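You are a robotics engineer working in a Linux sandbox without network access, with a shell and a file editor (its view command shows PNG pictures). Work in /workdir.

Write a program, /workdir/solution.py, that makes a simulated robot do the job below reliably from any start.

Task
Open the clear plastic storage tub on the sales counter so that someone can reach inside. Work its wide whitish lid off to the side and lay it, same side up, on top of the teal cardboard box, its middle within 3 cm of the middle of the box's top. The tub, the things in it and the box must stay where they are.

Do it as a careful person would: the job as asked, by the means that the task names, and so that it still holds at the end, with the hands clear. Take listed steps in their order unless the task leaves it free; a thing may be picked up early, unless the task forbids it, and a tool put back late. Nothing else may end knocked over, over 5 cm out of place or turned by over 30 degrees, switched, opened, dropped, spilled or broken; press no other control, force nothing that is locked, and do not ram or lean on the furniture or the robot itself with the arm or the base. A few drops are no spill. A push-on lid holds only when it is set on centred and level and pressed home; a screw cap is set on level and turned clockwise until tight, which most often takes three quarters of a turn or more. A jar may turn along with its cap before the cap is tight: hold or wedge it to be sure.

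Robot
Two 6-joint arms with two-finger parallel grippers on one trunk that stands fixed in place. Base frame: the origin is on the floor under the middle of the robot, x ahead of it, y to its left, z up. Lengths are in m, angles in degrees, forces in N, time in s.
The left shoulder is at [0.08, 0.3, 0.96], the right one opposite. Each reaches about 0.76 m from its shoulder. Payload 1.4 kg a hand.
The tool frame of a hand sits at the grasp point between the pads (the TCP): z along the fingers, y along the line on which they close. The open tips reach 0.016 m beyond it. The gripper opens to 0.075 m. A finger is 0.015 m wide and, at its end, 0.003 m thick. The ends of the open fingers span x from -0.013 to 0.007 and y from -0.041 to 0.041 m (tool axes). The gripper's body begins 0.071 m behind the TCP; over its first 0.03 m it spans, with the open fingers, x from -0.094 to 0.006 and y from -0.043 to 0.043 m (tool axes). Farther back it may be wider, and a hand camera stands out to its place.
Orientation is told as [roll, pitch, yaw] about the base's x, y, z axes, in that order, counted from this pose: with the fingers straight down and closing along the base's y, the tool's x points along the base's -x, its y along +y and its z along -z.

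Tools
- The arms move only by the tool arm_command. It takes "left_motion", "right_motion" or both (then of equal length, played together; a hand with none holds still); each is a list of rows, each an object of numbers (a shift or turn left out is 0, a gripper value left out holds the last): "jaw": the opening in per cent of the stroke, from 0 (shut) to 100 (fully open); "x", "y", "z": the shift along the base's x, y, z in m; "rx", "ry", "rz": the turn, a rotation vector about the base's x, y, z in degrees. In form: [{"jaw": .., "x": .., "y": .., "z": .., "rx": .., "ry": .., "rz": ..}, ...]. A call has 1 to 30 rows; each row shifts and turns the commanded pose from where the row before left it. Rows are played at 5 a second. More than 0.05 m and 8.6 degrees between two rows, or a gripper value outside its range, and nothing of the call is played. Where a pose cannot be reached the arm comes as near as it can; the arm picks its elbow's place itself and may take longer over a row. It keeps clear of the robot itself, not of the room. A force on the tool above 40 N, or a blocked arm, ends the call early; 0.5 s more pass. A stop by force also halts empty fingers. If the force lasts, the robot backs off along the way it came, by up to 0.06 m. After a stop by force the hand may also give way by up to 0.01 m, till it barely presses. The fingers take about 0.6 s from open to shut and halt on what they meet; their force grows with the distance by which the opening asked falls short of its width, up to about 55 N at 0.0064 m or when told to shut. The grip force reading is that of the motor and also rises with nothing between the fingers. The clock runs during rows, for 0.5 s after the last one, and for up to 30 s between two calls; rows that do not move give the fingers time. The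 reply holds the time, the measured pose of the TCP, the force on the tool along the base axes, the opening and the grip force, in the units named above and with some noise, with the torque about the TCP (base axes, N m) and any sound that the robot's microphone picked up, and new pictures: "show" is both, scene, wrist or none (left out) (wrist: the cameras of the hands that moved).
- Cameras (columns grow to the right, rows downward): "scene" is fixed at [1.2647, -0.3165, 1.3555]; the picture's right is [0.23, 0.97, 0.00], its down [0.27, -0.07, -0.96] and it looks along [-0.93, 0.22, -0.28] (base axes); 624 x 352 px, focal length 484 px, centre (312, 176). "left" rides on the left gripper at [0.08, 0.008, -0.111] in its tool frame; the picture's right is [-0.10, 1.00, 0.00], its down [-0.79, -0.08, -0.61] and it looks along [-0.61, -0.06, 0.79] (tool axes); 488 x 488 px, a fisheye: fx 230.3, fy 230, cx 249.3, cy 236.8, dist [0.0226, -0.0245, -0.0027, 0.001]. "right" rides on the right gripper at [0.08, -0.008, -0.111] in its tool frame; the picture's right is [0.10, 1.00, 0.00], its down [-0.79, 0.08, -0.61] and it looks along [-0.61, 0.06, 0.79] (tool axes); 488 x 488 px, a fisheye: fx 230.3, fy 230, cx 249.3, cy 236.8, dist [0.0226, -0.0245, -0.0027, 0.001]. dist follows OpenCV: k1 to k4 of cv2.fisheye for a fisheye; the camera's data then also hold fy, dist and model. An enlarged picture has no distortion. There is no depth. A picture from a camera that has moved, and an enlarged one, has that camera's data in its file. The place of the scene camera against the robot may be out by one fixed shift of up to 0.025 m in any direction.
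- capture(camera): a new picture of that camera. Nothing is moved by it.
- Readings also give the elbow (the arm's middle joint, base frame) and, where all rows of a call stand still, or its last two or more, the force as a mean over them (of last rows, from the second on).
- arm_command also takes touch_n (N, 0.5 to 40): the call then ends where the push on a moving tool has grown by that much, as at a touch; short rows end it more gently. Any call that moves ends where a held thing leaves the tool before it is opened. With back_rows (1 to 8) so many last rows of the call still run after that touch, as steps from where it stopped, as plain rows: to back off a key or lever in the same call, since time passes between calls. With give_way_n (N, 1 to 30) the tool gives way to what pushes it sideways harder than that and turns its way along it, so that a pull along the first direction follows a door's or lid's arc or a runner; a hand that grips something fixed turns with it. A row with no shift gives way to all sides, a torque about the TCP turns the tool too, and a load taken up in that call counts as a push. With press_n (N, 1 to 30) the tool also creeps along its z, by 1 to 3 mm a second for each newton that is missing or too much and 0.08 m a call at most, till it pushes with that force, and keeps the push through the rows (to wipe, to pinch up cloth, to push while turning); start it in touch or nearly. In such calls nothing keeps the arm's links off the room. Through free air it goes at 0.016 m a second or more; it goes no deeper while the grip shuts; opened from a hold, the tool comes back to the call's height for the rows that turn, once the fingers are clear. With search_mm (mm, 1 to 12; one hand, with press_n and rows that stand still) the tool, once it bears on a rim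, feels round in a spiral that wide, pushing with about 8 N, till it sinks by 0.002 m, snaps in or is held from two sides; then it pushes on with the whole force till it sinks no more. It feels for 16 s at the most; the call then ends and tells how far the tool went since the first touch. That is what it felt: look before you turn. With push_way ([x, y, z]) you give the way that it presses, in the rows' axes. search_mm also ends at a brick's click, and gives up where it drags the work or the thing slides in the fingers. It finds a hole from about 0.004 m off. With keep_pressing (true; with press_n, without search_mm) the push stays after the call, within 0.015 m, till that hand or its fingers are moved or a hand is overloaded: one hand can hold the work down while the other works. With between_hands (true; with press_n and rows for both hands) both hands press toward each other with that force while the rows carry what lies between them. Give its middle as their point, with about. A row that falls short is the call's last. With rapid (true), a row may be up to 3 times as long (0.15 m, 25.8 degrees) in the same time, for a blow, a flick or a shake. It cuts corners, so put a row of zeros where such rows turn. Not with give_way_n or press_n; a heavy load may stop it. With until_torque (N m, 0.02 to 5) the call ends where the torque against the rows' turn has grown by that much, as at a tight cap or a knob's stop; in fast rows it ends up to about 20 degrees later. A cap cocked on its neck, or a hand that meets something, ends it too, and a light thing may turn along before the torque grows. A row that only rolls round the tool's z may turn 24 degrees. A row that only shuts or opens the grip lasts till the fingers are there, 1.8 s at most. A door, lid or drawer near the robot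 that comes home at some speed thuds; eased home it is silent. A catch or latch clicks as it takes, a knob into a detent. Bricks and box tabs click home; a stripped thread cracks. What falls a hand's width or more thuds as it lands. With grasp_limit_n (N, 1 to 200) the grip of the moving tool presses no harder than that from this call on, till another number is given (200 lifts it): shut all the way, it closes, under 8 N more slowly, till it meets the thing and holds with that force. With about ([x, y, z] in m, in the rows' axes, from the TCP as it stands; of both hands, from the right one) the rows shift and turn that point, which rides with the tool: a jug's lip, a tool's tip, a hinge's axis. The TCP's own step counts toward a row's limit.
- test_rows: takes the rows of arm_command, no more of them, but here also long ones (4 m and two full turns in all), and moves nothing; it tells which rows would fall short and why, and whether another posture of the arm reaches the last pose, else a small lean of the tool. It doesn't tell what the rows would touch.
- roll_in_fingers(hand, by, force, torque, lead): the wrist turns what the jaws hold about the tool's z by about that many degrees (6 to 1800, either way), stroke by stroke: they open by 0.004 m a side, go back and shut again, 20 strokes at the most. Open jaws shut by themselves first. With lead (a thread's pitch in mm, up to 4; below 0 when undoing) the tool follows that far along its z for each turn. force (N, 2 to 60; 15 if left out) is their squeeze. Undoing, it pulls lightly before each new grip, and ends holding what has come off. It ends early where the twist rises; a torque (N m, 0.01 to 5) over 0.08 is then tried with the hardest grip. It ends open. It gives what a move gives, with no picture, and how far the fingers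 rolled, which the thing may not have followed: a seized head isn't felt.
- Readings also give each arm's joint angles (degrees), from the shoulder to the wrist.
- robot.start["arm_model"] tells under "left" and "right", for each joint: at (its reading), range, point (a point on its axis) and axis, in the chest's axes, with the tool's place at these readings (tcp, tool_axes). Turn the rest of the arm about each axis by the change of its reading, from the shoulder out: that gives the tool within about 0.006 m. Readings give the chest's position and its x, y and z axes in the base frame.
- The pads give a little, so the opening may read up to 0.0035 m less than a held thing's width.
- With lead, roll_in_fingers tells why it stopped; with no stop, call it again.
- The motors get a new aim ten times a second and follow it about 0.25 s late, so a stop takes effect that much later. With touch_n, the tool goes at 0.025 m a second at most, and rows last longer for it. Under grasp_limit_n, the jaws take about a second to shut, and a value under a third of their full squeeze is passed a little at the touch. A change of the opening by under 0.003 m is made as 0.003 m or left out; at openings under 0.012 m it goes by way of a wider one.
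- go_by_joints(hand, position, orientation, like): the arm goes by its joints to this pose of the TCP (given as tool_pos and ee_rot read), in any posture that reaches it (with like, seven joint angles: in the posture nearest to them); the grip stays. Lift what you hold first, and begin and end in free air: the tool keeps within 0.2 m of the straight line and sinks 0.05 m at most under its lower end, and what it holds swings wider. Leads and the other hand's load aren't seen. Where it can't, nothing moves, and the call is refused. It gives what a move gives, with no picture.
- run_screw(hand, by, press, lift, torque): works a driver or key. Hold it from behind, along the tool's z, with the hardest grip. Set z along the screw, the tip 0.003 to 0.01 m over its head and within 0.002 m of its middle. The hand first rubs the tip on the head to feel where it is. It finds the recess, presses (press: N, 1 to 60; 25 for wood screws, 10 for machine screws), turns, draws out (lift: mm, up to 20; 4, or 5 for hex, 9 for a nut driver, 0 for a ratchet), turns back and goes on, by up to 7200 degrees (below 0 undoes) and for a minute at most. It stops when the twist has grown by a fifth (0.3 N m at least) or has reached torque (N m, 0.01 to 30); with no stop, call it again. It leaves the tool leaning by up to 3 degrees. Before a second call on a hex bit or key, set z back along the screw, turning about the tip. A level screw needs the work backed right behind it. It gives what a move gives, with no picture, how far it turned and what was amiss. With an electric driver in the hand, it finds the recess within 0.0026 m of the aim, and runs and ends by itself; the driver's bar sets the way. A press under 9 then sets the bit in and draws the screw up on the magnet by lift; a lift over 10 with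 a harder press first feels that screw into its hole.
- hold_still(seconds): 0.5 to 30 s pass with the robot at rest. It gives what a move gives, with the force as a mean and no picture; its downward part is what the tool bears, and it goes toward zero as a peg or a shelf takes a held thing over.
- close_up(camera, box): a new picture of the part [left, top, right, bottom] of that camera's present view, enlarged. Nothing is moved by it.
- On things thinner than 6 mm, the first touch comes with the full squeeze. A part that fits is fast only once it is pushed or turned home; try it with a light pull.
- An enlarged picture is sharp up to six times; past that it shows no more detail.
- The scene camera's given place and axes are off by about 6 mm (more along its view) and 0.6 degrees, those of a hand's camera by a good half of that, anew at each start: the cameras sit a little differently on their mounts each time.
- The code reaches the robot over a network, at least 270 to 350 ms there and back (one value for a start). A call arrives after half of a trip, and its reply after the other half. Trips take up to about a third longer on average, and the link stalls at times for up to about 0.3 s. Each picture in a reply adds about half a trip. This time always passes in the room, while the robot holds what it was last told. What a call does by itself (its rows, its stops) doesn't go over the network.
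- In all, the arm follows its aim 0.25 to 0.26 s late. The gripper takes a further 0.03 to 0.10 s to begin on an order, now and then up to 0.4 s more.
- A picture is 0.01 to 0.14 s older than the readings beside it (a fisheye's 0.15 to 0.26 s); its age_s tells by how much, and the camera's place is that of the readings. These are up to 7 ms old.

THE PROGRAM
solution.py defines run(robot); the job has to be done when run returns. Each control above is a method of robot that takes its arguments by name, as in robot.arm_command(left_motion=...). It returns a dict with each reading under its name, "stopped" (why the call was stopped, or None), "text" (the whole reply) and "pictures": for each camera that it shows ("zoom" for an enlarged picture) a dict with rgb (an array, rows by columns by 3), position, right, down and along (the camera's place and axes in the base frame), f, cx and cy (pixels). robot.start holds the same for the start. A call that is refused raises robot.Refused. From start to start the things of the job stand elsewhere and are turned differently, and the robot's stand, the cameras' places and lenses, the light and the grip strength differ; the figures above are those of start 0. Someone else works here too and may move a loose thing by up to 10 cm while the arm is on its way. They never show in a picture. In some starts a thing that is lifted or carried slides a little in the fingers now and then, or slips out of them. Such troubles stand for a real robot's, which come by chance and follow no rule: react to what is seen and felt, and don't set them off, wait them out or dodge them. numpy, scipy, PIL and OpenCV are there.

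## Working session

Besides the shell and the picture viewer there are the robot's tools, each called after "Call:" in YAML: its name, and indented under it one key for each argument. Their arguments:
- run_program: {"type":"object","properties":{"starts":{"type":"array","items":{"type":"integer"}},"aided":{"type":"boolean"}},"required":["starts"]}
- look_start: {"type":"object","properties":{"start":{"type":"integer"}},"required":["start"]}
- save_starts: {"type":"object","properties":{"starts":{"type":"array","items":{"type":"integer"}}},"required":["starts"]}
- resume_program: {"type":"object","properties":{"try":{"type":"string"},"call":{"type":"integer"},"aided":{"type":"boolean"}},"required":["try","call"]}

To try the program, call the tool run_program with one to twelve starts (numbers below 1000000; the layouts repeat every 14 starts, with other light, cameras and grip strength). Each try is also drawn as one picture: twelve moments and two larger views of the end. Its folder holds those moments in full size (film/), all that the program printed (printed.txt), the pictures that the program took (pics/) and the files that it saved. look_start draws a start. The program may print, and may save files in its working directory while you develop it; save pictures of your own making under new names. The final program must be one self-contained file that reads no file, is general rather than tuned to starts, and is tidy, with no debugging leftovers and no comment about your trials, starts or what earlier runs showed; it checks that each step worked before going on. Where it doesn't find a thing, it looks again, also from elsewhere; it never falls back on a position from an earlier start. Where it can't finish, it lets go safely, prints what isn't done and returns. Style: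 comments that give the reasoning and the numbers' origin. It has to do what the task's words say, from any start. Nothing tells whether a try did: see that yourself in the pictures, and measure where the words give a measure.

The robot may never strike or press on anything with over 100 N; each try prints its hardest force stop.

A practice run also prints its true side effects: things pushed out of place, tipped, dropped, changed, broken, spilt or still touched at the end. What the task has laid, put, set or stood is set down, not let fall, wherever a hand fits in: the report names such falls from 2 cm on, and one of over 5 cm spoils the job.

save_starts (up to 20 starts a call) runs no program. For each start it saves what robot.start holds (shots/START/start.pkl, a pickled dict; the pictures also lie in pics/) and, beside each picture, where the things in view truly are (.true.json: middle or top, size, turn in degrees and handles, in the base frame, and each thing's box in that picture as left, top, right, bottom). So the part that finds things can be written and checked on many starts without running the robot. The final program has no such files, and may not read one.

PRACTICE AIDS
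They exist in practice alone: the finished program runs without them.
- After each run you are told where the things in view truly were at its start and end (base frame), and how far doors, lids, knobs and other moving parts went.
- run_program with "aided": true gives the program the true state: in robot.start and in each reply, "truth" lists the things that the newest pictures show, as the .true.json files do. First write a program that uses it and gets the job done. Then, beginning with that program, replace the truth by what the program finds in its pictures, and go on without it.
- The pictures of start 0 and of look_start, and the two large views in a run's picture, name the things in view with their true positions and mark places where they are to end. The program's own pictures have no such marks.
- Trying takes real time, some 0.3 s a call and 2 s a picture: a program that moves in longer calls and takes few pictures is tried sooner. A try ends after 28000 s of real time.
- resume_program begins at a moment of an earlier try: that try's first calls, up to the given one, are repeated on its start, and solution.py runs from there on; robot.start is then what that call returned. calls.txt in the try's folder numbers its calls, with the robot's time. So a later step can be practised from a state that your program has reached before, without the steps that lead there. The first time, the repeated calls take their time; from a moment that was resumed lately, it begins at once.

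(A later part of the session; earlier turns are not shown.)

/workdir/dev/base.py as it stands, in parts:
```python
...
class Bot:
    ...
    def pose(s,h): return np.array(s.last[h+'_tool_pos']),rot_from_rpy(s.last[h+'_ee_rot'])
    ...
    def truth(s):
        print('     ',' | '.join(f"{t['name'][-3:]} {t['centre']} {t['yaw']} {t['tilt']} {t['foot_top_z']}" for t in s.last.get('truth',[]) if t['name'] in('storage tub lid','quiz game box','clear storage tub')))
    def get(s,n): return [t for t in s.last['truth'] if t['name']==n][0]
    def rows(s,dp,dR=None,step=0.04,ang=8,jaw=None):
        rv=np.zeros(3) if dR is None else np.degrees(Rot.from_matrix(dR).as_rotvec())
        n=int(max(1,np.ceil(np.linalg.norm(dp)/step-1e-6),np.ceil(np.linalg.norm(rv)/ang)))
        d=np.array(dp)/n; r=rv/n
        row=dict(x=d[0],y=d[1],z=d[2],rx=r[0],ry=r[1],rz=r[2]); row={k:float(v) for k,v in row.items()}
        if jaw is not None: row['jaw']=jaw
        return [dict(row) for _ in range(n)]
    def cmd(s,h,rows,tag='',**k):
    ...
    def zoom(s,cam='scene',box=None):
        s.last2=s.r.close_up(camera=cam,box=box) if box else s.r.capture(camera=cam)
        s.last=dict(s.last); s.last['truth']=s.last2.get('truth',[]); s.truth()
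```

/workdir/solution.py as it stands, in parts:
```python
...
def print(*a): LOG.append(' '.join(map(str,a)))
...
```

```bash
cd /workdir; for d in 008_start2 008_start5; do sed 's/| box.*//' runs/$d/log.txt | cut -c1-150; done;  sed 's/| tub.*//' runs/008_start13/log.txt | cut -c1-180 | tail -22; for d in runs/008*; do echo $d $(grep -E '^(settle|lower) ' $d/log.txt | sed 's/.*lid \[//; s/|.*//' | awk '{print $NF}') ; done
```

```text
rise     t3.0 l [0.3784, 0.2913, 1.1244] [12.7, -31.5, -30.8] F [-1.9, 2.0, -5.4] gap 0.0 38.3 lid [0.6, 0.15, 1.035] -90.0 0 
lhover   t5.8 l [0.5412, 0.1668, 1.1602] [40.1, -1.0, -106.4] F [-8.6, 3.9, -8.2] gap 0.0 37.6 lid [0.6, 0.15, 1.035] -90.0 0 
over     t8.4 l [0.5852, 0.1518, 1.1005] [40.6, -0.1, -105.8] F [-3.4, 1.0, -0.1] gap 0.0 37.9 lid [0.6, 0.15, 1.035] -90.0 0 
near     t10.0 l [0.587, 0.1512, 1.0542] [38.6, 0.3, -105.7] F [2.2, -1.2, 0.7] gap 0.0 37.7 lid [0.6, 0.15, 1.035] -90.0 0 
press    t11.2 l [0.5848, 0.1515, 1.0451] [38.4, 0.3, -105.7] F [6.6, -2.3, 1.3] gap 0.0 37.8 lid [0.6, 0.15, 1.035] -90.0 0 
press    t12.5 l [0.5838, 0.1518, 1.0433] [39.3, 0.4, -105.6] F [5.4, -2.1, 3.4] gap 0.0 37.4 lid [0.6, 0.15, 1.035] -90.0 0 
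press    t13.7 l [0.5838, 0.1516, 1.0425] [40.7, 0.3, -105.6] F [5.1, -2.0, 4.3] gap 0.0 37.7 lid [0.6, 0.15, 1.035] -90.0 0 
press    t14.9 l [0.5834, 0.1514, 1.0417] [42.1, 0.6, -105.3] F [5.9, -1.3, 5.6] gap 0.0 38.1 lid [0.6, 0.15, 1.035] -90.0 0 
drag     t17.8 l [0.5309, 0.15, 1.0417] [42.6, 0.6, -105.5] F [4.9, -1.2, 2.7] gap 0.0 37.7 lid [0.582, 0.149, 1.035] -91.0 0 
drag2    t20.4 l [0.4951, 0.149, 1.0419] [42.7, 0.5, -105.4] F [5.9, -2.4, 3.7] gap 0.0 37.0 lid [0.567, 0.148, 1.035] -92.0 0 
ease     t22.0 l [0.5005, 0.1519, 1.0597] [40.0, 0.5, -105.1] F [-5.6, 2.6, -3.2] gap 0.0 38.0 lid [0.566, 0.148, 1.035] -92.0 0 
up       t23.4 l [0.5017, 0.1524, 1.1092] [39.9, 0.5, -105.1] F [-7.6, 3.9, -7.5] gap 0.0 37.5 lid [0.566, 0.148, 1.035] -92.0 0 
park     t25.9 l [0.4036, 0.3602, 1.25] [59.5, -8.4, -84.9] F [3.1, -0.7, 2.6] gap 0.0 37.8 lid [0.566, 0.148, 1.035] -92.0 0 
rise     t2.9 l [0.3777, 0.2905, 1.1239] [12.7, -31.7, -28.2] F [-2.2, 0.9, -6.3] gap 0.0 40.6 lid [0.6, 0.2, 1.035] -90.0 0 
lhover   t5.8 l [0.5398, 0.2127, 1.1602] [39.8, -0.7, -101.3] F [1.1, 0.6, 0.5] gap 0.0 40.3 lid [0.6, 0.2, 1.035] -90.0 0 
over     t8.4 l [0.5865, 0.2003, 1.1019] [40.9, -0.1, -100.8] F [4.5, -2.0, 4.1] gap 0.0 40.8 lid [0.6, 0.2, 1.035] -90.0 0 
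near     t10.0 l [0.5873, 0.2004, 1.0545] [38.8, 0.3, -100.6] F [6.2, -1.5, 2.5] gap 0.0 40.9 lid [0.6, 0.2, 1.035] -90.0 0 
press    t11.3 l [0.5848, 0.2009, 1.0454] [38.7, 0.4, -100.6] F [6.1, -0.8, 2.8] gap 0.0 41.5 lid [0.6, 0.2, 1.035] -90.0 0 
press    t12.5 l [0.5816, 0.2016, 1.0382] [38.8, 0.3, -100.7] F [6.5, -2.4, 3.4] gap 0.0 41.1 lid [0.6, 0.2, 1.035] -90.0 0 
press    t13.8 l [0.5811, 0.2013, 1.0364] [39.9, 0.4, -100.7] F [4.1, -1.0, 3.1] gap 0.0 40.6 lid [0.6, 0.2, 1.035] -90.0 0 
press    t15.1 l [0.5818, 0.2011, 1.0357] [41.5, 0.4, -100.6] F [5.0, -0.5, 2.9] gap 0.0 40.8 lid [0.6, 0.2, 1.035] -90.0 0 
press    t16.3 l [0.5826, 0.2008, 1.0351] [43.1, 0.4, -100.5] F [9.4, -0.8, 5.4] gap 0.0 40.7 lid [0.6, 0.2, 1.035] -90.0 0 
drag     t19.2 l [0.5285, 0.2006, 1.0347] [43.3, 0.5, -100.7] F [4.4, -0.2, 3.8] gap 0.0 40.8 lid [0.588, 0.2, 1.035] -91.0 0 
drag2    t21.7 l [0.4932, 0.1997, 1.0349] [43.4, 0.4, -100.7] F [5.5, -0.6, 3.8] gap 0.0 41.1 lid [0.576, 0.198, 1.035] -92.0 0 
ease     t23.4 l [0.4966, 0.201, 1.0504] [40.0, 0.5, -100.5] F [-5.0, 0.9, -3.1] gap 0.0 40.8 lid [0.575, 0.198, 1.035] -92.0 0 
up       t24.9 l [0.4971, 0.2016, 1.0991] [39.8, 0.5, -100.5] F [-6.3, 2.5, -6.4] gap 0.0 40.7 lid [0.575, 0.198, 1.035] -92.0 0 
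park     t27.1 l [0.4045, 0.3581, 1.2454] [59.0, -8.7, -84.9] F [0.0, -2.8, -3.9] gap 0.0 41.2 lid [0.575, 0.198, 1.035] -92.0 0 
rhover   t32.8 r [0.3599, 0.0855, 1.1644] [90.5, -0.1, -61.2] F [0.6, -0.1, 3.2] gap 0.0529 0.1 lid [0.499, 0.202, 1.035] -90.0 0 | box [0.608, -0.109, 0.975] 83.0 0 
plan (np.float64(0.7184000436375428), array([-0.0809, -0.08  ,  0.    ]), 30, array([0.4181, 0.122 , 1.035 ]), 30.0, (np.float64(0.011500000000000038), np.float64(0.135879263416057
rlow     t35.6 r [0.3584, 0.0887, 1.0936] [90.1, 0.2, -60.1] F [0.0, 0.0, 1.8] gap 0.0529 0.1 lid [0.499, 0.202, 1.035] -90.0 0 | box [0.608, -0.109, 0.975] 83.0 0 
front    t37.1 r [0.3564, 0.0876, 1.0384] [89.8, 0.0, -60.1] F [0.8, -0.3, 2.7] gap 0.0529 0.1 lid [0.499, 0.202, 1.035] -90.0 0 | box [0.608, -0.109, 0.975] 83.0 0 
in       t39.2 r [0.4158, 0.1216, 1.0368] [90.1, 0.1, -60.3] F [-5.5, -5.4, 0.5] gap 0.0529 0.0 lid [0.499, 0.202, 1.035] -90.0 0 | box [0.608, -0.109, 0.975] 83.0 0 
shut     t40.9 r [0.4164, 0.1229, 1.0432] [91.7, 0.8, -59.8] F [-2.3, -1.2, 1.3] gap 0.0232 0.6 lid [0.499, 0.202, 1.035] -90.0 0 | box [0.608, -0.109, 0.975] 83.0 0 
shut     t42.4 r [0.4161, 0.123, 1.0485] [92.8, 1.6, -59.6] F [-1.8, -1.8, 0.9] gap 0.0105 53.6 lid [0.499, 0.202, 1.038] -89.0 3 | box [0.608, -0.109, 0.975] 83.0 0 
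lift     t45.0 r [0.4194, 0.1229, 1.097] [87.5, -0.8, -59.7] F [0.0, -0.1, -3.8] gap 0.0103 53.4 lid [0.501, 0.202, 1.072] -89.0 6 | box [0.608, -0.109, 0.975] 83.0 0 
settle   t46.3 r [0.4189, 0.1233, 1.1068] [89.5, -0.4, -60.1] F [2.3, 2.8, -0.9] gap 0.0103 53.2 lid [0.503, 0.201, 1.086] -90.0 4 | box [0.608, -0.109, 0.975] 83.0 0 
put (np.float64(0.049012973597584344), array([ 0.5344, -0.1957,  1.0355]), np.float64(35.0), array([ 0.608 , -0.109 ,  1.0355]), (np.float64(0.024154696759282147), np.float64(0.257
carry    t51.5 r [0.53, -0.2006, 1.1162] [91.4, 1.9, -55.5] F [-4.4, 0.9, -0.8] gap 0.0103 53.3 lid [0.609, -0.116, 1.109] -85.0 1 | box [0.608, -0.109, 0.975] 83.0 0 
settle   t52.8 r [0.5355, -0.1974, 1.1093] [90.4, 0.1, -54.9] F [-3.9, -0.4, -1.8] gap 0.0103 53.3 lid [0.614, -0.115, 1.099] -85.0 1 | box [0.608, -0.109, 0.975] 83.0 0 
lower    t56.5 r [0.5361, -0.1925, 1.0536] [90.5, 0.1, -54.4] F [0.1, -0.1, 3.0] gap 0.0103 53.5 lid [0.613, -0.108, 1.044] -84.0 1 | box [0.608, -0.109, 0.975] 83.0 0 
down     t57.7 r [0.5369, -0.1925, 1.0472] [90.4, 0.1, -54.4] F [0.2, -0.7, 0.8] gap 0.0103 52.7 lid [0.614, -0.108, 1.037] -84.0 1 | box [0.608, -0.109, 0.975] 83.0 0 
down     t58.9 r [0.5362, -0.1924, 1.0466] [91.4, -0.6, -54.4] F [0.7, 0.4, 2.9] gap 0.0103 53.0 lid [0.614, -0.108, 1.038] -84.0 2 | box [0.608, -0.109, 0.975] 82.0 0 
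down     t60.2 r [0.5362, -0.1922, 1.0453] [92.2, -0.6, -54.4] F [-0.3, -0.9, 3.4] gap 0.0103 52.6 lid [0.614, -0.108, 1.039] -84.0 2 | box [0.608, -0.109, 0.975] 82.0 0 
open     t62.4 r [0.5366, -0.1925, 1.0411] [91.6, -0.8, -54.4] F [0.6, 0.5, 1.9] gap 0.0162 0.2 lid [0.614, -0.108, 1.035] -84.0 0 | box [0.608, -0.109, 0.975] 82.0 0 
open     t63.9 r [0.5367, -0.1923, 1.0397] [91.4, -1.2, -54.4] F [0.9, 0.0, 0.0] gap 0.0716 0.1 lid [0.614, -0.108, 1.035] -84.0 0 | box [0.608, -0.109, 0.975] 82.0 0 
centre   t64.9 r [0.536, -0.1921, 1.039] [88.7, 1.1, -55.1] F [2.4, -0.9, -4.2] gap 0.0716 0.0 lid [0.614, -0.108, 1.035] -84.0 0 | box [0.608, -0.109, 0.975] 82.0 0 
out      t67.1 r [0.4723, -0.2379, 1.0449] [88.9, 1.1, -55.5] F [3.8, -0.6, -0.6] gap 0.0716 0.0 lid [0.614, -0.108, 1.035] -84.0 0 | box [0.608, -0.109, 0.975] 82.0 0 
away     t69.0 r [0.4722, -0.2387, 1.1397] [89.0, 1.0, -55.4] F [-1.1, 0.7, -2.8] gap 0.0716 0.1 lid [0.614, -0.108, 1.035] -84.0 0 | box [0.608, -0.109, 0.975] 82.0 0 
RESULT 0.006082762530298225
runs/008_start1 0 1 4 3
runs/008_start10 0 3 4 4
runs/008_start11 2 2 1
runs/008_start12 0 0 1 1
runs/008_start13 4 1 1
runs/008_start2
runs/008_start3 3 1 1
runs/008_start4 4 1 2
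runs/008_start5
runs/008_start6 1 2 1
runs/008_start8 3 3 3
runs/008_start9 7 8 5
```

```bash
cd /workdir/dev; cat ../runs/008_start5/calls.txt | head -14; cat > e3.py <<'E'
def run(robot):
    b=Bot(robot); b.truth()
    L='left'
    for k in range(5):
        l0=np.array(b.get('storage tub lid')['centre']);p0=b.pose(L)[0]
        b.cmd(L,b.rows([-0.03,0,0],step=0.006),'drag'); 
        l1=np.array(b.get('storage tub lid')['centre']);p1=b.pose(L)[0]
        b.cmd(L,b.rows([0.03,0,0],step=0.006),'push')
        l2=np.array(b.get('storage tub lid')['centre']);p2=b.pose(L)[0]
        print('depth',k*10,'pull',l1-l0,p1-p0,'push',l2-l1,p2-p1,b.get('clear storage tub')['centre'])
        b.cmd(L,b.rows([-0.004,0,-0.01],step=0.005),'press')
    b.zoom('scene',[440,130,560,230])
E
cat kin.py base.py e3.py > ../solution.py
```

```text
1 0.2 s close_up
2 0.7 s close_up
3 2.9 s arm_command
4 5.8 s arm_command
5 6.3 s close_up
6 8.4 s arm_command
7 10.0 s arm_command
8 11.3 s arm_command
9 12.5 s arm_command
10 13.8 s arm_command
11 15.1 s arm_command
12 16.3 s arm_command
13 19.2 s arm_command
14 19.5 s close_up
```

Call:
resume_program:
  try: "runs/008_start5"
  call: 13
  aided: true

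```text
start 5: the program ran to its end; ended at 46 s after 16 calls; force stops 0; side effects: clear tub lid is still touched; picture: runs/009_start5/film.png
truly, at the start (base frame, m): storage tub lid middle [0.6, 0.2, 1.035], turned -90.0 degrees; quiz game box middle [0.603, -0.039, 0.975], turned -165.0 degrees; calculator middle [0.539, 0.46, 0.93], turned -85.0 degrees; clear storage tub middle [0.6, 0.2, 0.975], turned -90.0 degrees; bandana middle [0.531, -0.641, 0.92], its own corners [[0.386, -0.494, 0.921], [0.383, -0.775, 0.921], [0.667, -0.783, 0.921], [0.67, -0.501, 0.921]], 100% lying open
truly, at the end (base frame, m): storage tub lid middle [0.604, 0.196, 1.035], turned -90.0 degrees; quiz game box middle [0.603, -0.039, 0.975], turned -165.0 degrees; clear storage tub middle [0.6, 0.2, 0.975], turned -90.0 degrees; calculator middle [0.539, 0.46, 0.93], turned -85.0 degrees; bandana middle [0.531, -0.641, 0.92], its own corners [[0.386, -0.494, 0.921], [0.383, -0.775, 0.921], [0.667, -0.783, 0.921], [0.67, -0.501, 0.921]], 100% lying open
 [-0.0298 -0.0003  0.0001] push [0.008 0.    0.   ] [ 0.0217 -0.0009  0.0001] [0.6, 0.2, 0.975]
press t 24.4 l [0.5256, 0.1981, 1.0336] lag [ 0.9 -2.4  8.9] [-0.5 -1.2  0.5] F [2.4, -1.5, 4.2] T [-0.07, -0.11, 0.05] gap 0.0 40.7
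drag t 26.3 l [0.5, 0.1982, 1.0337] lag [ 5.3 -2.3  9. ] [-0.5 -2.   0.2] F [4.0, -1.5, 4.3] T [0.0, -0.16, 0.01] gap 0.0 40.6
push t 28.1 l [0.5202, 0.1977, 1.0336] lag [-4.5 -2.8  8.9] [-0.4 -1.4  0.5] F [-8.7, 1.2, -0.1] T [-0.11, -0.12, 0.03] gap 0.0 40.5
depth 10 pull [-0.005 -0.001  0.   ] [-0.0256  0.0001  0.0001] push [ 0.018 -0.001  0.   ] [ 0.0202 -0.0005 -0.0001] [0.6, 0.2, 0.975]
press t 29.6 l [0.524, 0.197, 1.0329] lag [ 3.3 -3.5 18.2] [-0.8 -2.9  0.5] F [1.9, -2.0, 5.9] T [-0.08, -0.01, 0.01] gap 0.0 40.0
drag t 31.4 l [0.5017, 0.1972, 1.0325] lag [11.  -3.3 17.8] [-0.9 -3.9  0.2] F [4.4, 0.0, 4.1] T [-0.04, -0.11, -0.04] gap 0.0 40.9
push t 33.3 l [0.5215, 0.1971, 1.0327] lag [ 0.8 -3.4 18. ] [-0.8 -3.2  0.5] F [-4.3, 0.2, 2.6] T [-0.02, -0.13, 0.08] gap 0.0 40.9
depth 20 pull [-0.021  0.002  0.   ] [-0.0223  0.0002 -0.0004] push [ 0.019 -0.001  0.   ] [ 0.0198 -0.0001  0.0002] [0.6, 0.2, 0.975]
press t 34.7 l [0.5241, 0.1964, 1.0317] lag [ 7.4 -4.1 27. ] [-1.2 -4.7  0.6] F [1.5, -1.6, 6.5] T [-0.1, -0.02, -0.03] gap 0.0 40.8
drag t 36.6 l [0.5014, 0.1966, 1.0314] lag [14.7 -3.9 26.7] [-1.4 -5.9  0.2] F [4.6, -0.8, 5.4] T [-0.05, -0.12, -0.04] gap 0.0 41.0
push t 38.5 l [0.5223, 0.1961, 1.0315] lag [ 5.6 -4.4 26.8] [-1.2 -5.2  0.6] F [-4.1, 0.5, 3.5] T [-0.07, -0.17, 0.03] gap 0.0 41.1
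depth 30 pull [-0.021  0.002  0.   ] [-0.0227  0.0002 -0.0003] push [ 0.019 -0.001  0.   ] [ 0.0209 -0.0005  0.0001] [0.6, 0.2, 0.975]
press t 40.0 l [0.525, 0.1954, 1.0309] lag [12.3 -5.1 36.2] [-1.5 -6.4  0.7] F [0.4, -1.0, 6.9] T [-0.07, -0.02, -0.04] gap 0.0 40.6
drag t 41.8 l [0.5028, 0.195, 1.0303] lag [20.1 -5.5 35.6] [-1.8 -7.7  0.3] F [5.0, -0.6, 7.0] T [-0.03, -0.09, -0.05] gap 0.0 40.6
push t 43.7 l [0.5227, 0.1951, 1.0305] lag [10.  -5.4 35.8] [-1.6 -6.9  0.6] F [-5.3, -0.8, 6.0] T [-0.13, -0.2, 0.04] gap 0.0 41.3
depth 40 pull [-0.021  0.001  0.   ] [-0.0222 -0.0004 -0.0006] push [ 0.018 -0.002  0.   ] [0.0199 0.0001 0.0002] [0.6, 0.2, 0.975]
press t 45.1 l [0.5249, 0.1945, 1.0299] lag [16.2 -6.  45.2] [-1.9 -8.3  0.7] F [0.3, -1.8, 9.4] T [-0.14, -0.07, -0.04] gap 0.0 40.4
      lid [0.604, 0.196, 1.035] -90.0 0 [1.03, 1.041] | box [0.603, -0.039, 0.975] -165.0 0 [0.92, 1.03] | tub [0.6, 0.2, 0.975] -90.0 0 [0.92, 1.03]
```

```bash
cd /workdir; d=runs/$(ls runs | tail -1); cat $d/printed.txt; ls $d/pics
```

```text
      lid [0.588, 0.2, 1.035] -91.0 0 [1.03, 1.041] | box [0.603, -0.039, 0.975] -165.0 0 [0.92, 1.03] | tub [0.6, 0.2, 0.975] -90.0 0 [0.92, 1.03]
drag t 21.0 l [0.4989, 0.2002, 1.0348] lag [ 0.2 -0.3  0.1] [-0.1 -0.1  0.1] F [6.2, -0.3, 3.3] T [-0.02, -0.1, -0.04] gap 0.0 40.3
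push t 22.9 l [0.5206, 0.1993, 1.0349] lag [-8.1 -1.2  0.2] [-0.   0.4  0.4] F [-3.7, 0.5, -0.7] T [-0.06, -0.11, 0.04] gap 0.0 40.8
depth 0 pull [-0.01  -0.002  0.   ] [-0.0298 -0.0003  0.0001] push [0.008 0.    0.   ] [ 0.0217 -0.0009  0.0001] [0.6, 0.2, 0.975]
press t 24.4 l [0.5256, 0.1981, 1.0336] lag [ 0.9 -2.4  8.9] [-0.5 -1.2  0.5] F [2.4, -1.5, 4.2] T [-0.07, -0.11, 0.05] gap 0.0 40.7
drag t 26.3 l [0.5, 0.1982, 1.0337] lag [ 5.3 -2.3  9. ] [-0.5 -2.   0.2] F [4.0, -1.5, 4.3] T [0.0, -0.16, 0.01] gap 0.0 40.6
push t 28.1 l [0.5202, 0.1977, 1.0336] lag [-4.5 -2.8  8.9] [-0.4 -1.4  0.5] F [-8.7, 1.2, -0.1] T [-0.11, -0.12, 0.03] gap 0.0 40.5
depth 10 pull [-0.005 -0.001  0.   ] [-0.0256  0.0001  0.0001] push [ 0.018 -0.001  0.   ] [ 0.0202 -0.0005 -0.0001] [0.6, 0.2, 0.975]
press t 29.6 l [0.524, 0.197, 1.0329] lag [ 3.3 -3.5 18.2] [-0.8 -2.9  0.5] F [1.9, -2.0, 5.9] T [-0.08, -0.01, 0.01] gap 0.0 40.0
drag t 31.4 l [0.5017, 0.1972, 1.0325] lag [11.  -3.3 17.8] [-0.9 -3.9  0.2] F [4.4, 0.0, 4.1] T [-0.04, -0.11, -0.04] gap 0.0 40.9
push t 33.3 l [0.5215, 0.1971, 1.0327] lag [ 0.8 -3.4 18. ] [-0.8 -3.2  0.5] F [-4.3, 0.2, 2.6] T [-0.02, -0.13, 0.08] gap 0.0 40.9
depth 20 pull [-0.021  0.002  0.   ] [-0.0223  0.0002 -0.0004] push [ 0.019 -0.001  0.   ] [ 0.0198 -0.0001  0.0002] [0.6, 0.2, 0.975]
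press t 34.7 l [0.5241, 0.1964, 1.0317] lag [ 7.4 -4.1 27. ] [-1.2 -4.7  0.6] F [1.5, -1.6, 6.5] T [-0.1, -0.02, -0.03] gap 0.0 40.8
drag t 36.6 l [0.5014, 0.1966, 1.0314] lag [14.7 -3.9 26.7] [-1.4 -5.9  0.2] F [4.6, -0.8, 5.4] T [-0.05, -0.12, -0.04] gap 0.0 41.0
push t 38.5 l [0.5223, 0.1961, 1.0315] lag [ 5.6 -4.4 26.8] [-1.2 -5.2  0.6] F [-4.1, 0.5, 3.5] T [-0.07, -0.17, 0.03] gap 0.0 41.1
depth 30 pull [-0.021  0.002  0.   ] [-0.0227  0.0002 -0.0003] push [ 0.019 -0.001  0.   ] [ 0.0209 -0.0005  0.0001] [0.6, 0.2, 0.975]
press t 40.0 l [0.525, 0.1954, 1.0309] lag [12.3 -5.1 36.2] [-1.5 -6.4  0.7] F [0.4, -1.0, 6.9] T [-0.07, -0.02, -0.04] gap 0.0 40.6
drag t 41.8 l [0.5028, 0.195, 1.0303] lag [20.1 -5.5 35.6] [-1.8 -7.7  0.3] F [5.0, -0.6, 7.0] T [-0.03, -0.09, -0.05] gap 0.0 40.6
push t 43.7 l [0.5227, 0.1951, 1.0305] lag [10.  -5.4 35.8] [-1.6 -6.9  0.6] F [-5.3, -0.8, 6.0] T [-0.13, -0.2, 0.04] gap 0.0 41.3
depth 40 pull [-0.021  0.001  0.   ] [-0.0222 -0.0004 -0.0006] push [ 0.018 -0.002  0.   ] [0.0199 0.0001 0.0002] [0.6, 0.2, 0.975]
press t 45.1 l [0.5249, 0.1945, 1.0299] lag [16.2 -6.  45.2] [-1.9 -8.3  0.7] F [0.3, -1.8, 9.4] T [-0.14, -0.07, -0.04] gap 0.0 40.4
      lid [0.604, 0.196, 1.035] -90.0 0 [1.03, 1.041] | box [0.603, -0.039, 0.975] -165.0 0 [0.92, 1.03] | tub [0.6, 0.2, 0.975] -90.0 0 [0.92, 1.03]
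038_zoom.json
038_zoom.png
```

Call:
save_starts:
  starts: [20,21,22,23,24,25,26,27,28,29,30,31,32,33,34,35,36,37,38,39]

```text
shots/20: start.pkl, pics/000_scene.true.json, pics/000_right.true.json, pics/000_left.true.json
shots/21: start.pkl, pics/000_scene.true.json, pics/000_right.true.json, pics/000_left.true.json
shots/22: start.pkl, pics/000_scene.true.json, pics/000_right.true.json, pics/000_left.true.json
shots/23: start.pkl, pics/000_scene.true.json, pics/000_right.true.json, pics/000_left.true.json
shots/24: start.pkl, pics/000_scene.true.json, pics/000_right.true.json, pics/000_left.true.json
shots/25: start.pkl, pics/000_scene.true.json, pics/000_right.true.json, pics/000_left.true.json
shots/26: start.pkl, pics/000_scene.true.json, pics/000_right.true.json, pics/000_left.true.json
shots/27: start.pkl, pics/000_scene.true.json, pics/000_right.true.json, pics/000_left.true.json
shots/28: start.pkl, pics/000_scene.true.json, pics/000_right.true.json, pics/000_left.true.json
shots/29: start.pkl, pics/000_scene.true.json, pics/000_right.true.json, pics/000_left.true.json
shots/30: start.pkl, pics/000_scene.true.json, pics/000_right.true.json, pics/000_left.true.json
shots/31: start.pkl, pics/000_scene.true.json, pics/000_right.true.json, pics/000_left.true.json
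shots/32: start.pkl, pics/000_scene.true.json, pics/000_right.true.json, pics/000_left.true.json
shots/33: start.pkl, pics/000_scene.true.json, pics/000_right.true.json, pics/000_left.true.json
shots/34: start.pkl, pics/000_scene.true.json, pics/000_right.true.json, pics/000_left.true.json
shots/35: start.pkl, pics/000_scene.true.json, pics/000_right.true.json, pics/000_left.true.json
shots/36: start.pkl, pics/000_scene.true.json, pics/000_right.true.json, pics/000_left.true.json
shots/37: start.pkl, pics/000_scene.true.json, pics/000_right.true.json, pics/000_left.true.json
shots/38: start.pkl, pics/000_scene.true.json, pics/000_right.true.json, pics/000_left.true.json
shots/39: start.pkl, pics/000_scene.true.json, pics/000_right.true.json, pics/000_left.true.json
```

Call:
save_starts:
  starts: [40,41,42,43,44,45,46,47,48,49,50,51,52,53,54,55,56,57,58,59]

```text
shots/40: start.pkl, pics/000_scene.true.json, pics/000_right.true.json, pics/000_left.true.json
shots/41: start.pkl, pics/000_scene.true.json, pics/000_right.true.json, pics/000_left.true.json
shots/42: start.pkl, pics/000_scene.true.json, pics/000_right.true.json, pics/000_left.true.json
shots/43: start.pkl, pics/000_scene.true.json, pics/000_right.true.json, pics/000_left.true.json
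shots/44: start.pkl, pics/000_scene.true.json, pics/000_right.true.json, pics/000_left.true.json
shots/45: start.pkl, pics/000_scene.true.json, pics/000_right.true.json, pics/000_left.true.json
shots/46: start.pkl, pics/000_scene.true.json, pics/000_right.true.json, pics/000_left.true.json
shots/47: start.pkl, pics/000_scene.true.json, pics/000_right.true.json, pics/000_left.true.json
shots/48: start.pkl, pics/000_scene.true.json, pics/000_right.true.json, pics/000_left.true.json
shots/49: start.pkl, pics/000_scene.true.json, pics/000_right.true.json, pics/000_left.true.json
shots/50: start.pkl, pics/000_scene.true.json, pics/000_right.true.json, pics/000_left.true.json
shots/51: start.pkl, pics/000_scene.true.json, pics/000_right.true.json, pics/000_left.true.json
shots/52: start.pkl, pics/000_scene.true.json, pics/000_right.true.json, pics/000_left.true.json
shots/53: start.pkl, pics/000_scene.true.json, pics/000_right.true.json, pics/000_left.true.json
shots/54: start.pkl, pics/000_scene.true.json, pics/000_right.true.json, pics/000_left.true.json
shots/55: start.pkl, pics/000_scene.true.json, pics/000_right.true.json, pics/000_left.true.json
shots/56: start.pkl, pics/000_scene.true.json, pics/000_right.true.json, pics/000_left.true.json
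shots/57: start.pkl, pics/000_scene.true.json, pics/000_right.true.json, pics/000_left.true.json
shots/58: start.pkl, pics/000_scene.true.json, pics/000_right.true.json, pics/000_left.true.json
shots/59: start.pkl, pics/000_scene.true.json, pics/000_right.true.json, pics/000_left.true.json
```

Call:
save_starts:
  starts: [60,61,62,63,64,65,66,67,68,69,70,71,72,73,74,75,76,77,78,79]

```text
shots/60: start.pkl, pics/000_scene.true.json, pics/000_right.true.json, pics/000_left.true.json
shots/61: start.pkl, pics/000_scene.true.json, pics/000_right.true.json, pics/000_left.true.json
shots/62: start.pkl, pics/000_scene.true.json, pics/000_right.true.json, pics/000_left.true.json
shots/63: start.pkl, pics/000_scene.true.json, pics/000_right.true.json, pics/000_left.true.json
shots/64: start.pkl, pics/000_scene.true.json, pics/000_right.true.json, pics/000_left.true.json
shots/65: start.pkl, pics/000_scene.true.json, pics/000_right.true.json, pics/000_left.true.json
shots/66: start.pkl, pics/000_scene.true.json, pics/000_right.true.json, pics/000_left.true.json
shots/67: start.pkl, pics/000_scene.true.json, pics/000_right.true.json, pics/000_left.true.json
shots/68: start.pkl, pics/000_scene.true.json, pics/000_right.true.json, pics/000_left.true.json
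shots/69: start.pkl, pics/000_scene.true.json, pics/000_right.true.json, pics/000_left.true.json
shots/70: start.pkl, pics/000_scene.true.json, pics/000_right.true.json, pics/000_left.true.json
shots/71: start.pkl, pics/000_scene.true.json, pics/000_right.true.json, pics/000_left.true.json
shots/72: start.pkl, pics/000_scene.true.json, pics/000_right.true.json, pics/000_left.true.json
shots/73: start.pkl, pics/000_scene.true.json, pics/000_right.true.json, pics/000_left.true.json
shots/74: start.pkl, pics/000_scene.true.json, pics/000_right.true.json, pics/000_left.true.json
shots/75: start.pkl, pics/000_scene.true.json, pics/000_right.true.json, pics/000_left.true.json
shots/76: start.pkl, pics/000_scene.true.json, pics/000_right.true.json, pics/000_left.true.json
shots/77: start.pkl, pics/000_scene.true.json, pics/000_right.true.json, pics/000_left.true.json
shots/78: start.pkl, pics/000_scene.true.json, pics/000_right.true.json, pics/000_left.true.json
shots/79: start.pkl, pics/000_scene.true.json, pics/000_right.true.json, pics/000_left.true.json
```

```bash
cd /workdir/dev; cat > ds.py <<'E'
import pickle,glob,numpy as np,cv2
from PIL import Image,ImageDraw
def runs(pat='00[78]*'): return sorted(glob.glob(f'/workdir/runs/{pat}/data.pkl'))
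def load(f): return pickle.load(open(f,'rb'))
def sheet(ims,out,cols,scale=1,labels=None):
    ims=[cv2.resize(i,None,fx=scale,fy=scale,interpolation=cv2.INTER_AREA) for i in ims]
    h=max(i.shape[0] for i in ims);w=max(i.shape[1] for i in ims)
    M=Image.new('RGB',(w*cols,h*((len(ims)+cols-1)//cols)))
    for k,i in enumerate(ims):
        M.paste(Image.fromarray(i),((k%cols)*w,(k//cols)*h))
        if labels: ImageDraw.Draw(M).text(((k%cols)*w+3,(k//cols)*h+3),str(labels[k]),fill=(255,255,0))
    M.save('/workdir/pics/'+out)
E
python3 - <<'E'
from ds import *
import collections
D=collections.defaultdict(list)
for f in runs():
    for tag,r in load(f):
        for c,p in r['pictures'].items(): D[tag,c].append((f.split('/')[-2],p['rgb']))
print({k:len(v) for k,v in D.items()})
def sh(k,out,cols,scale): sheet([i for _,i in D[k]][:12],out,cols,scale,[n for n,_ in D[k]])
sh(('lid3','zoom'),'a.png',3,0.8); sh(('lhover','left'),'b.png',4,0.75); sh(('rhover','right'),'c.png',4,0.75); sh(('down','zoom'),'d.png',3,0.8)
E
```

```text
{('start', 'scene'): 14, ('start', 'right'): 14, ('start', 'left'): 14, ('lid0', 'zoom'): 14, ('box0', 'zoom'): 14, ('lhover', 'left'): 14, ('lid1', 'zoom'): 14, ('lid2', 'zoom'): 14, ('park', 'left'): 14, ('lid3', 'zoom'): 14, ('box3', 'zoom'): 14, ('rhover', 'scene'): 12, ('rhover', 'right'): 12, ('rlow', 'right'): 12, ('in', 'right'): 12, ('held', 'zoom'): 12, ('held', 'right'): 12, ('above', 'zoom'): 12, ('above', 'right'): 12, ('above', 'left'): 12, ('down', 'zoom'): 12, ('down', 'right'): 12, ('away', 'right'): 12, ('end', 'zoom'): 12}
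```

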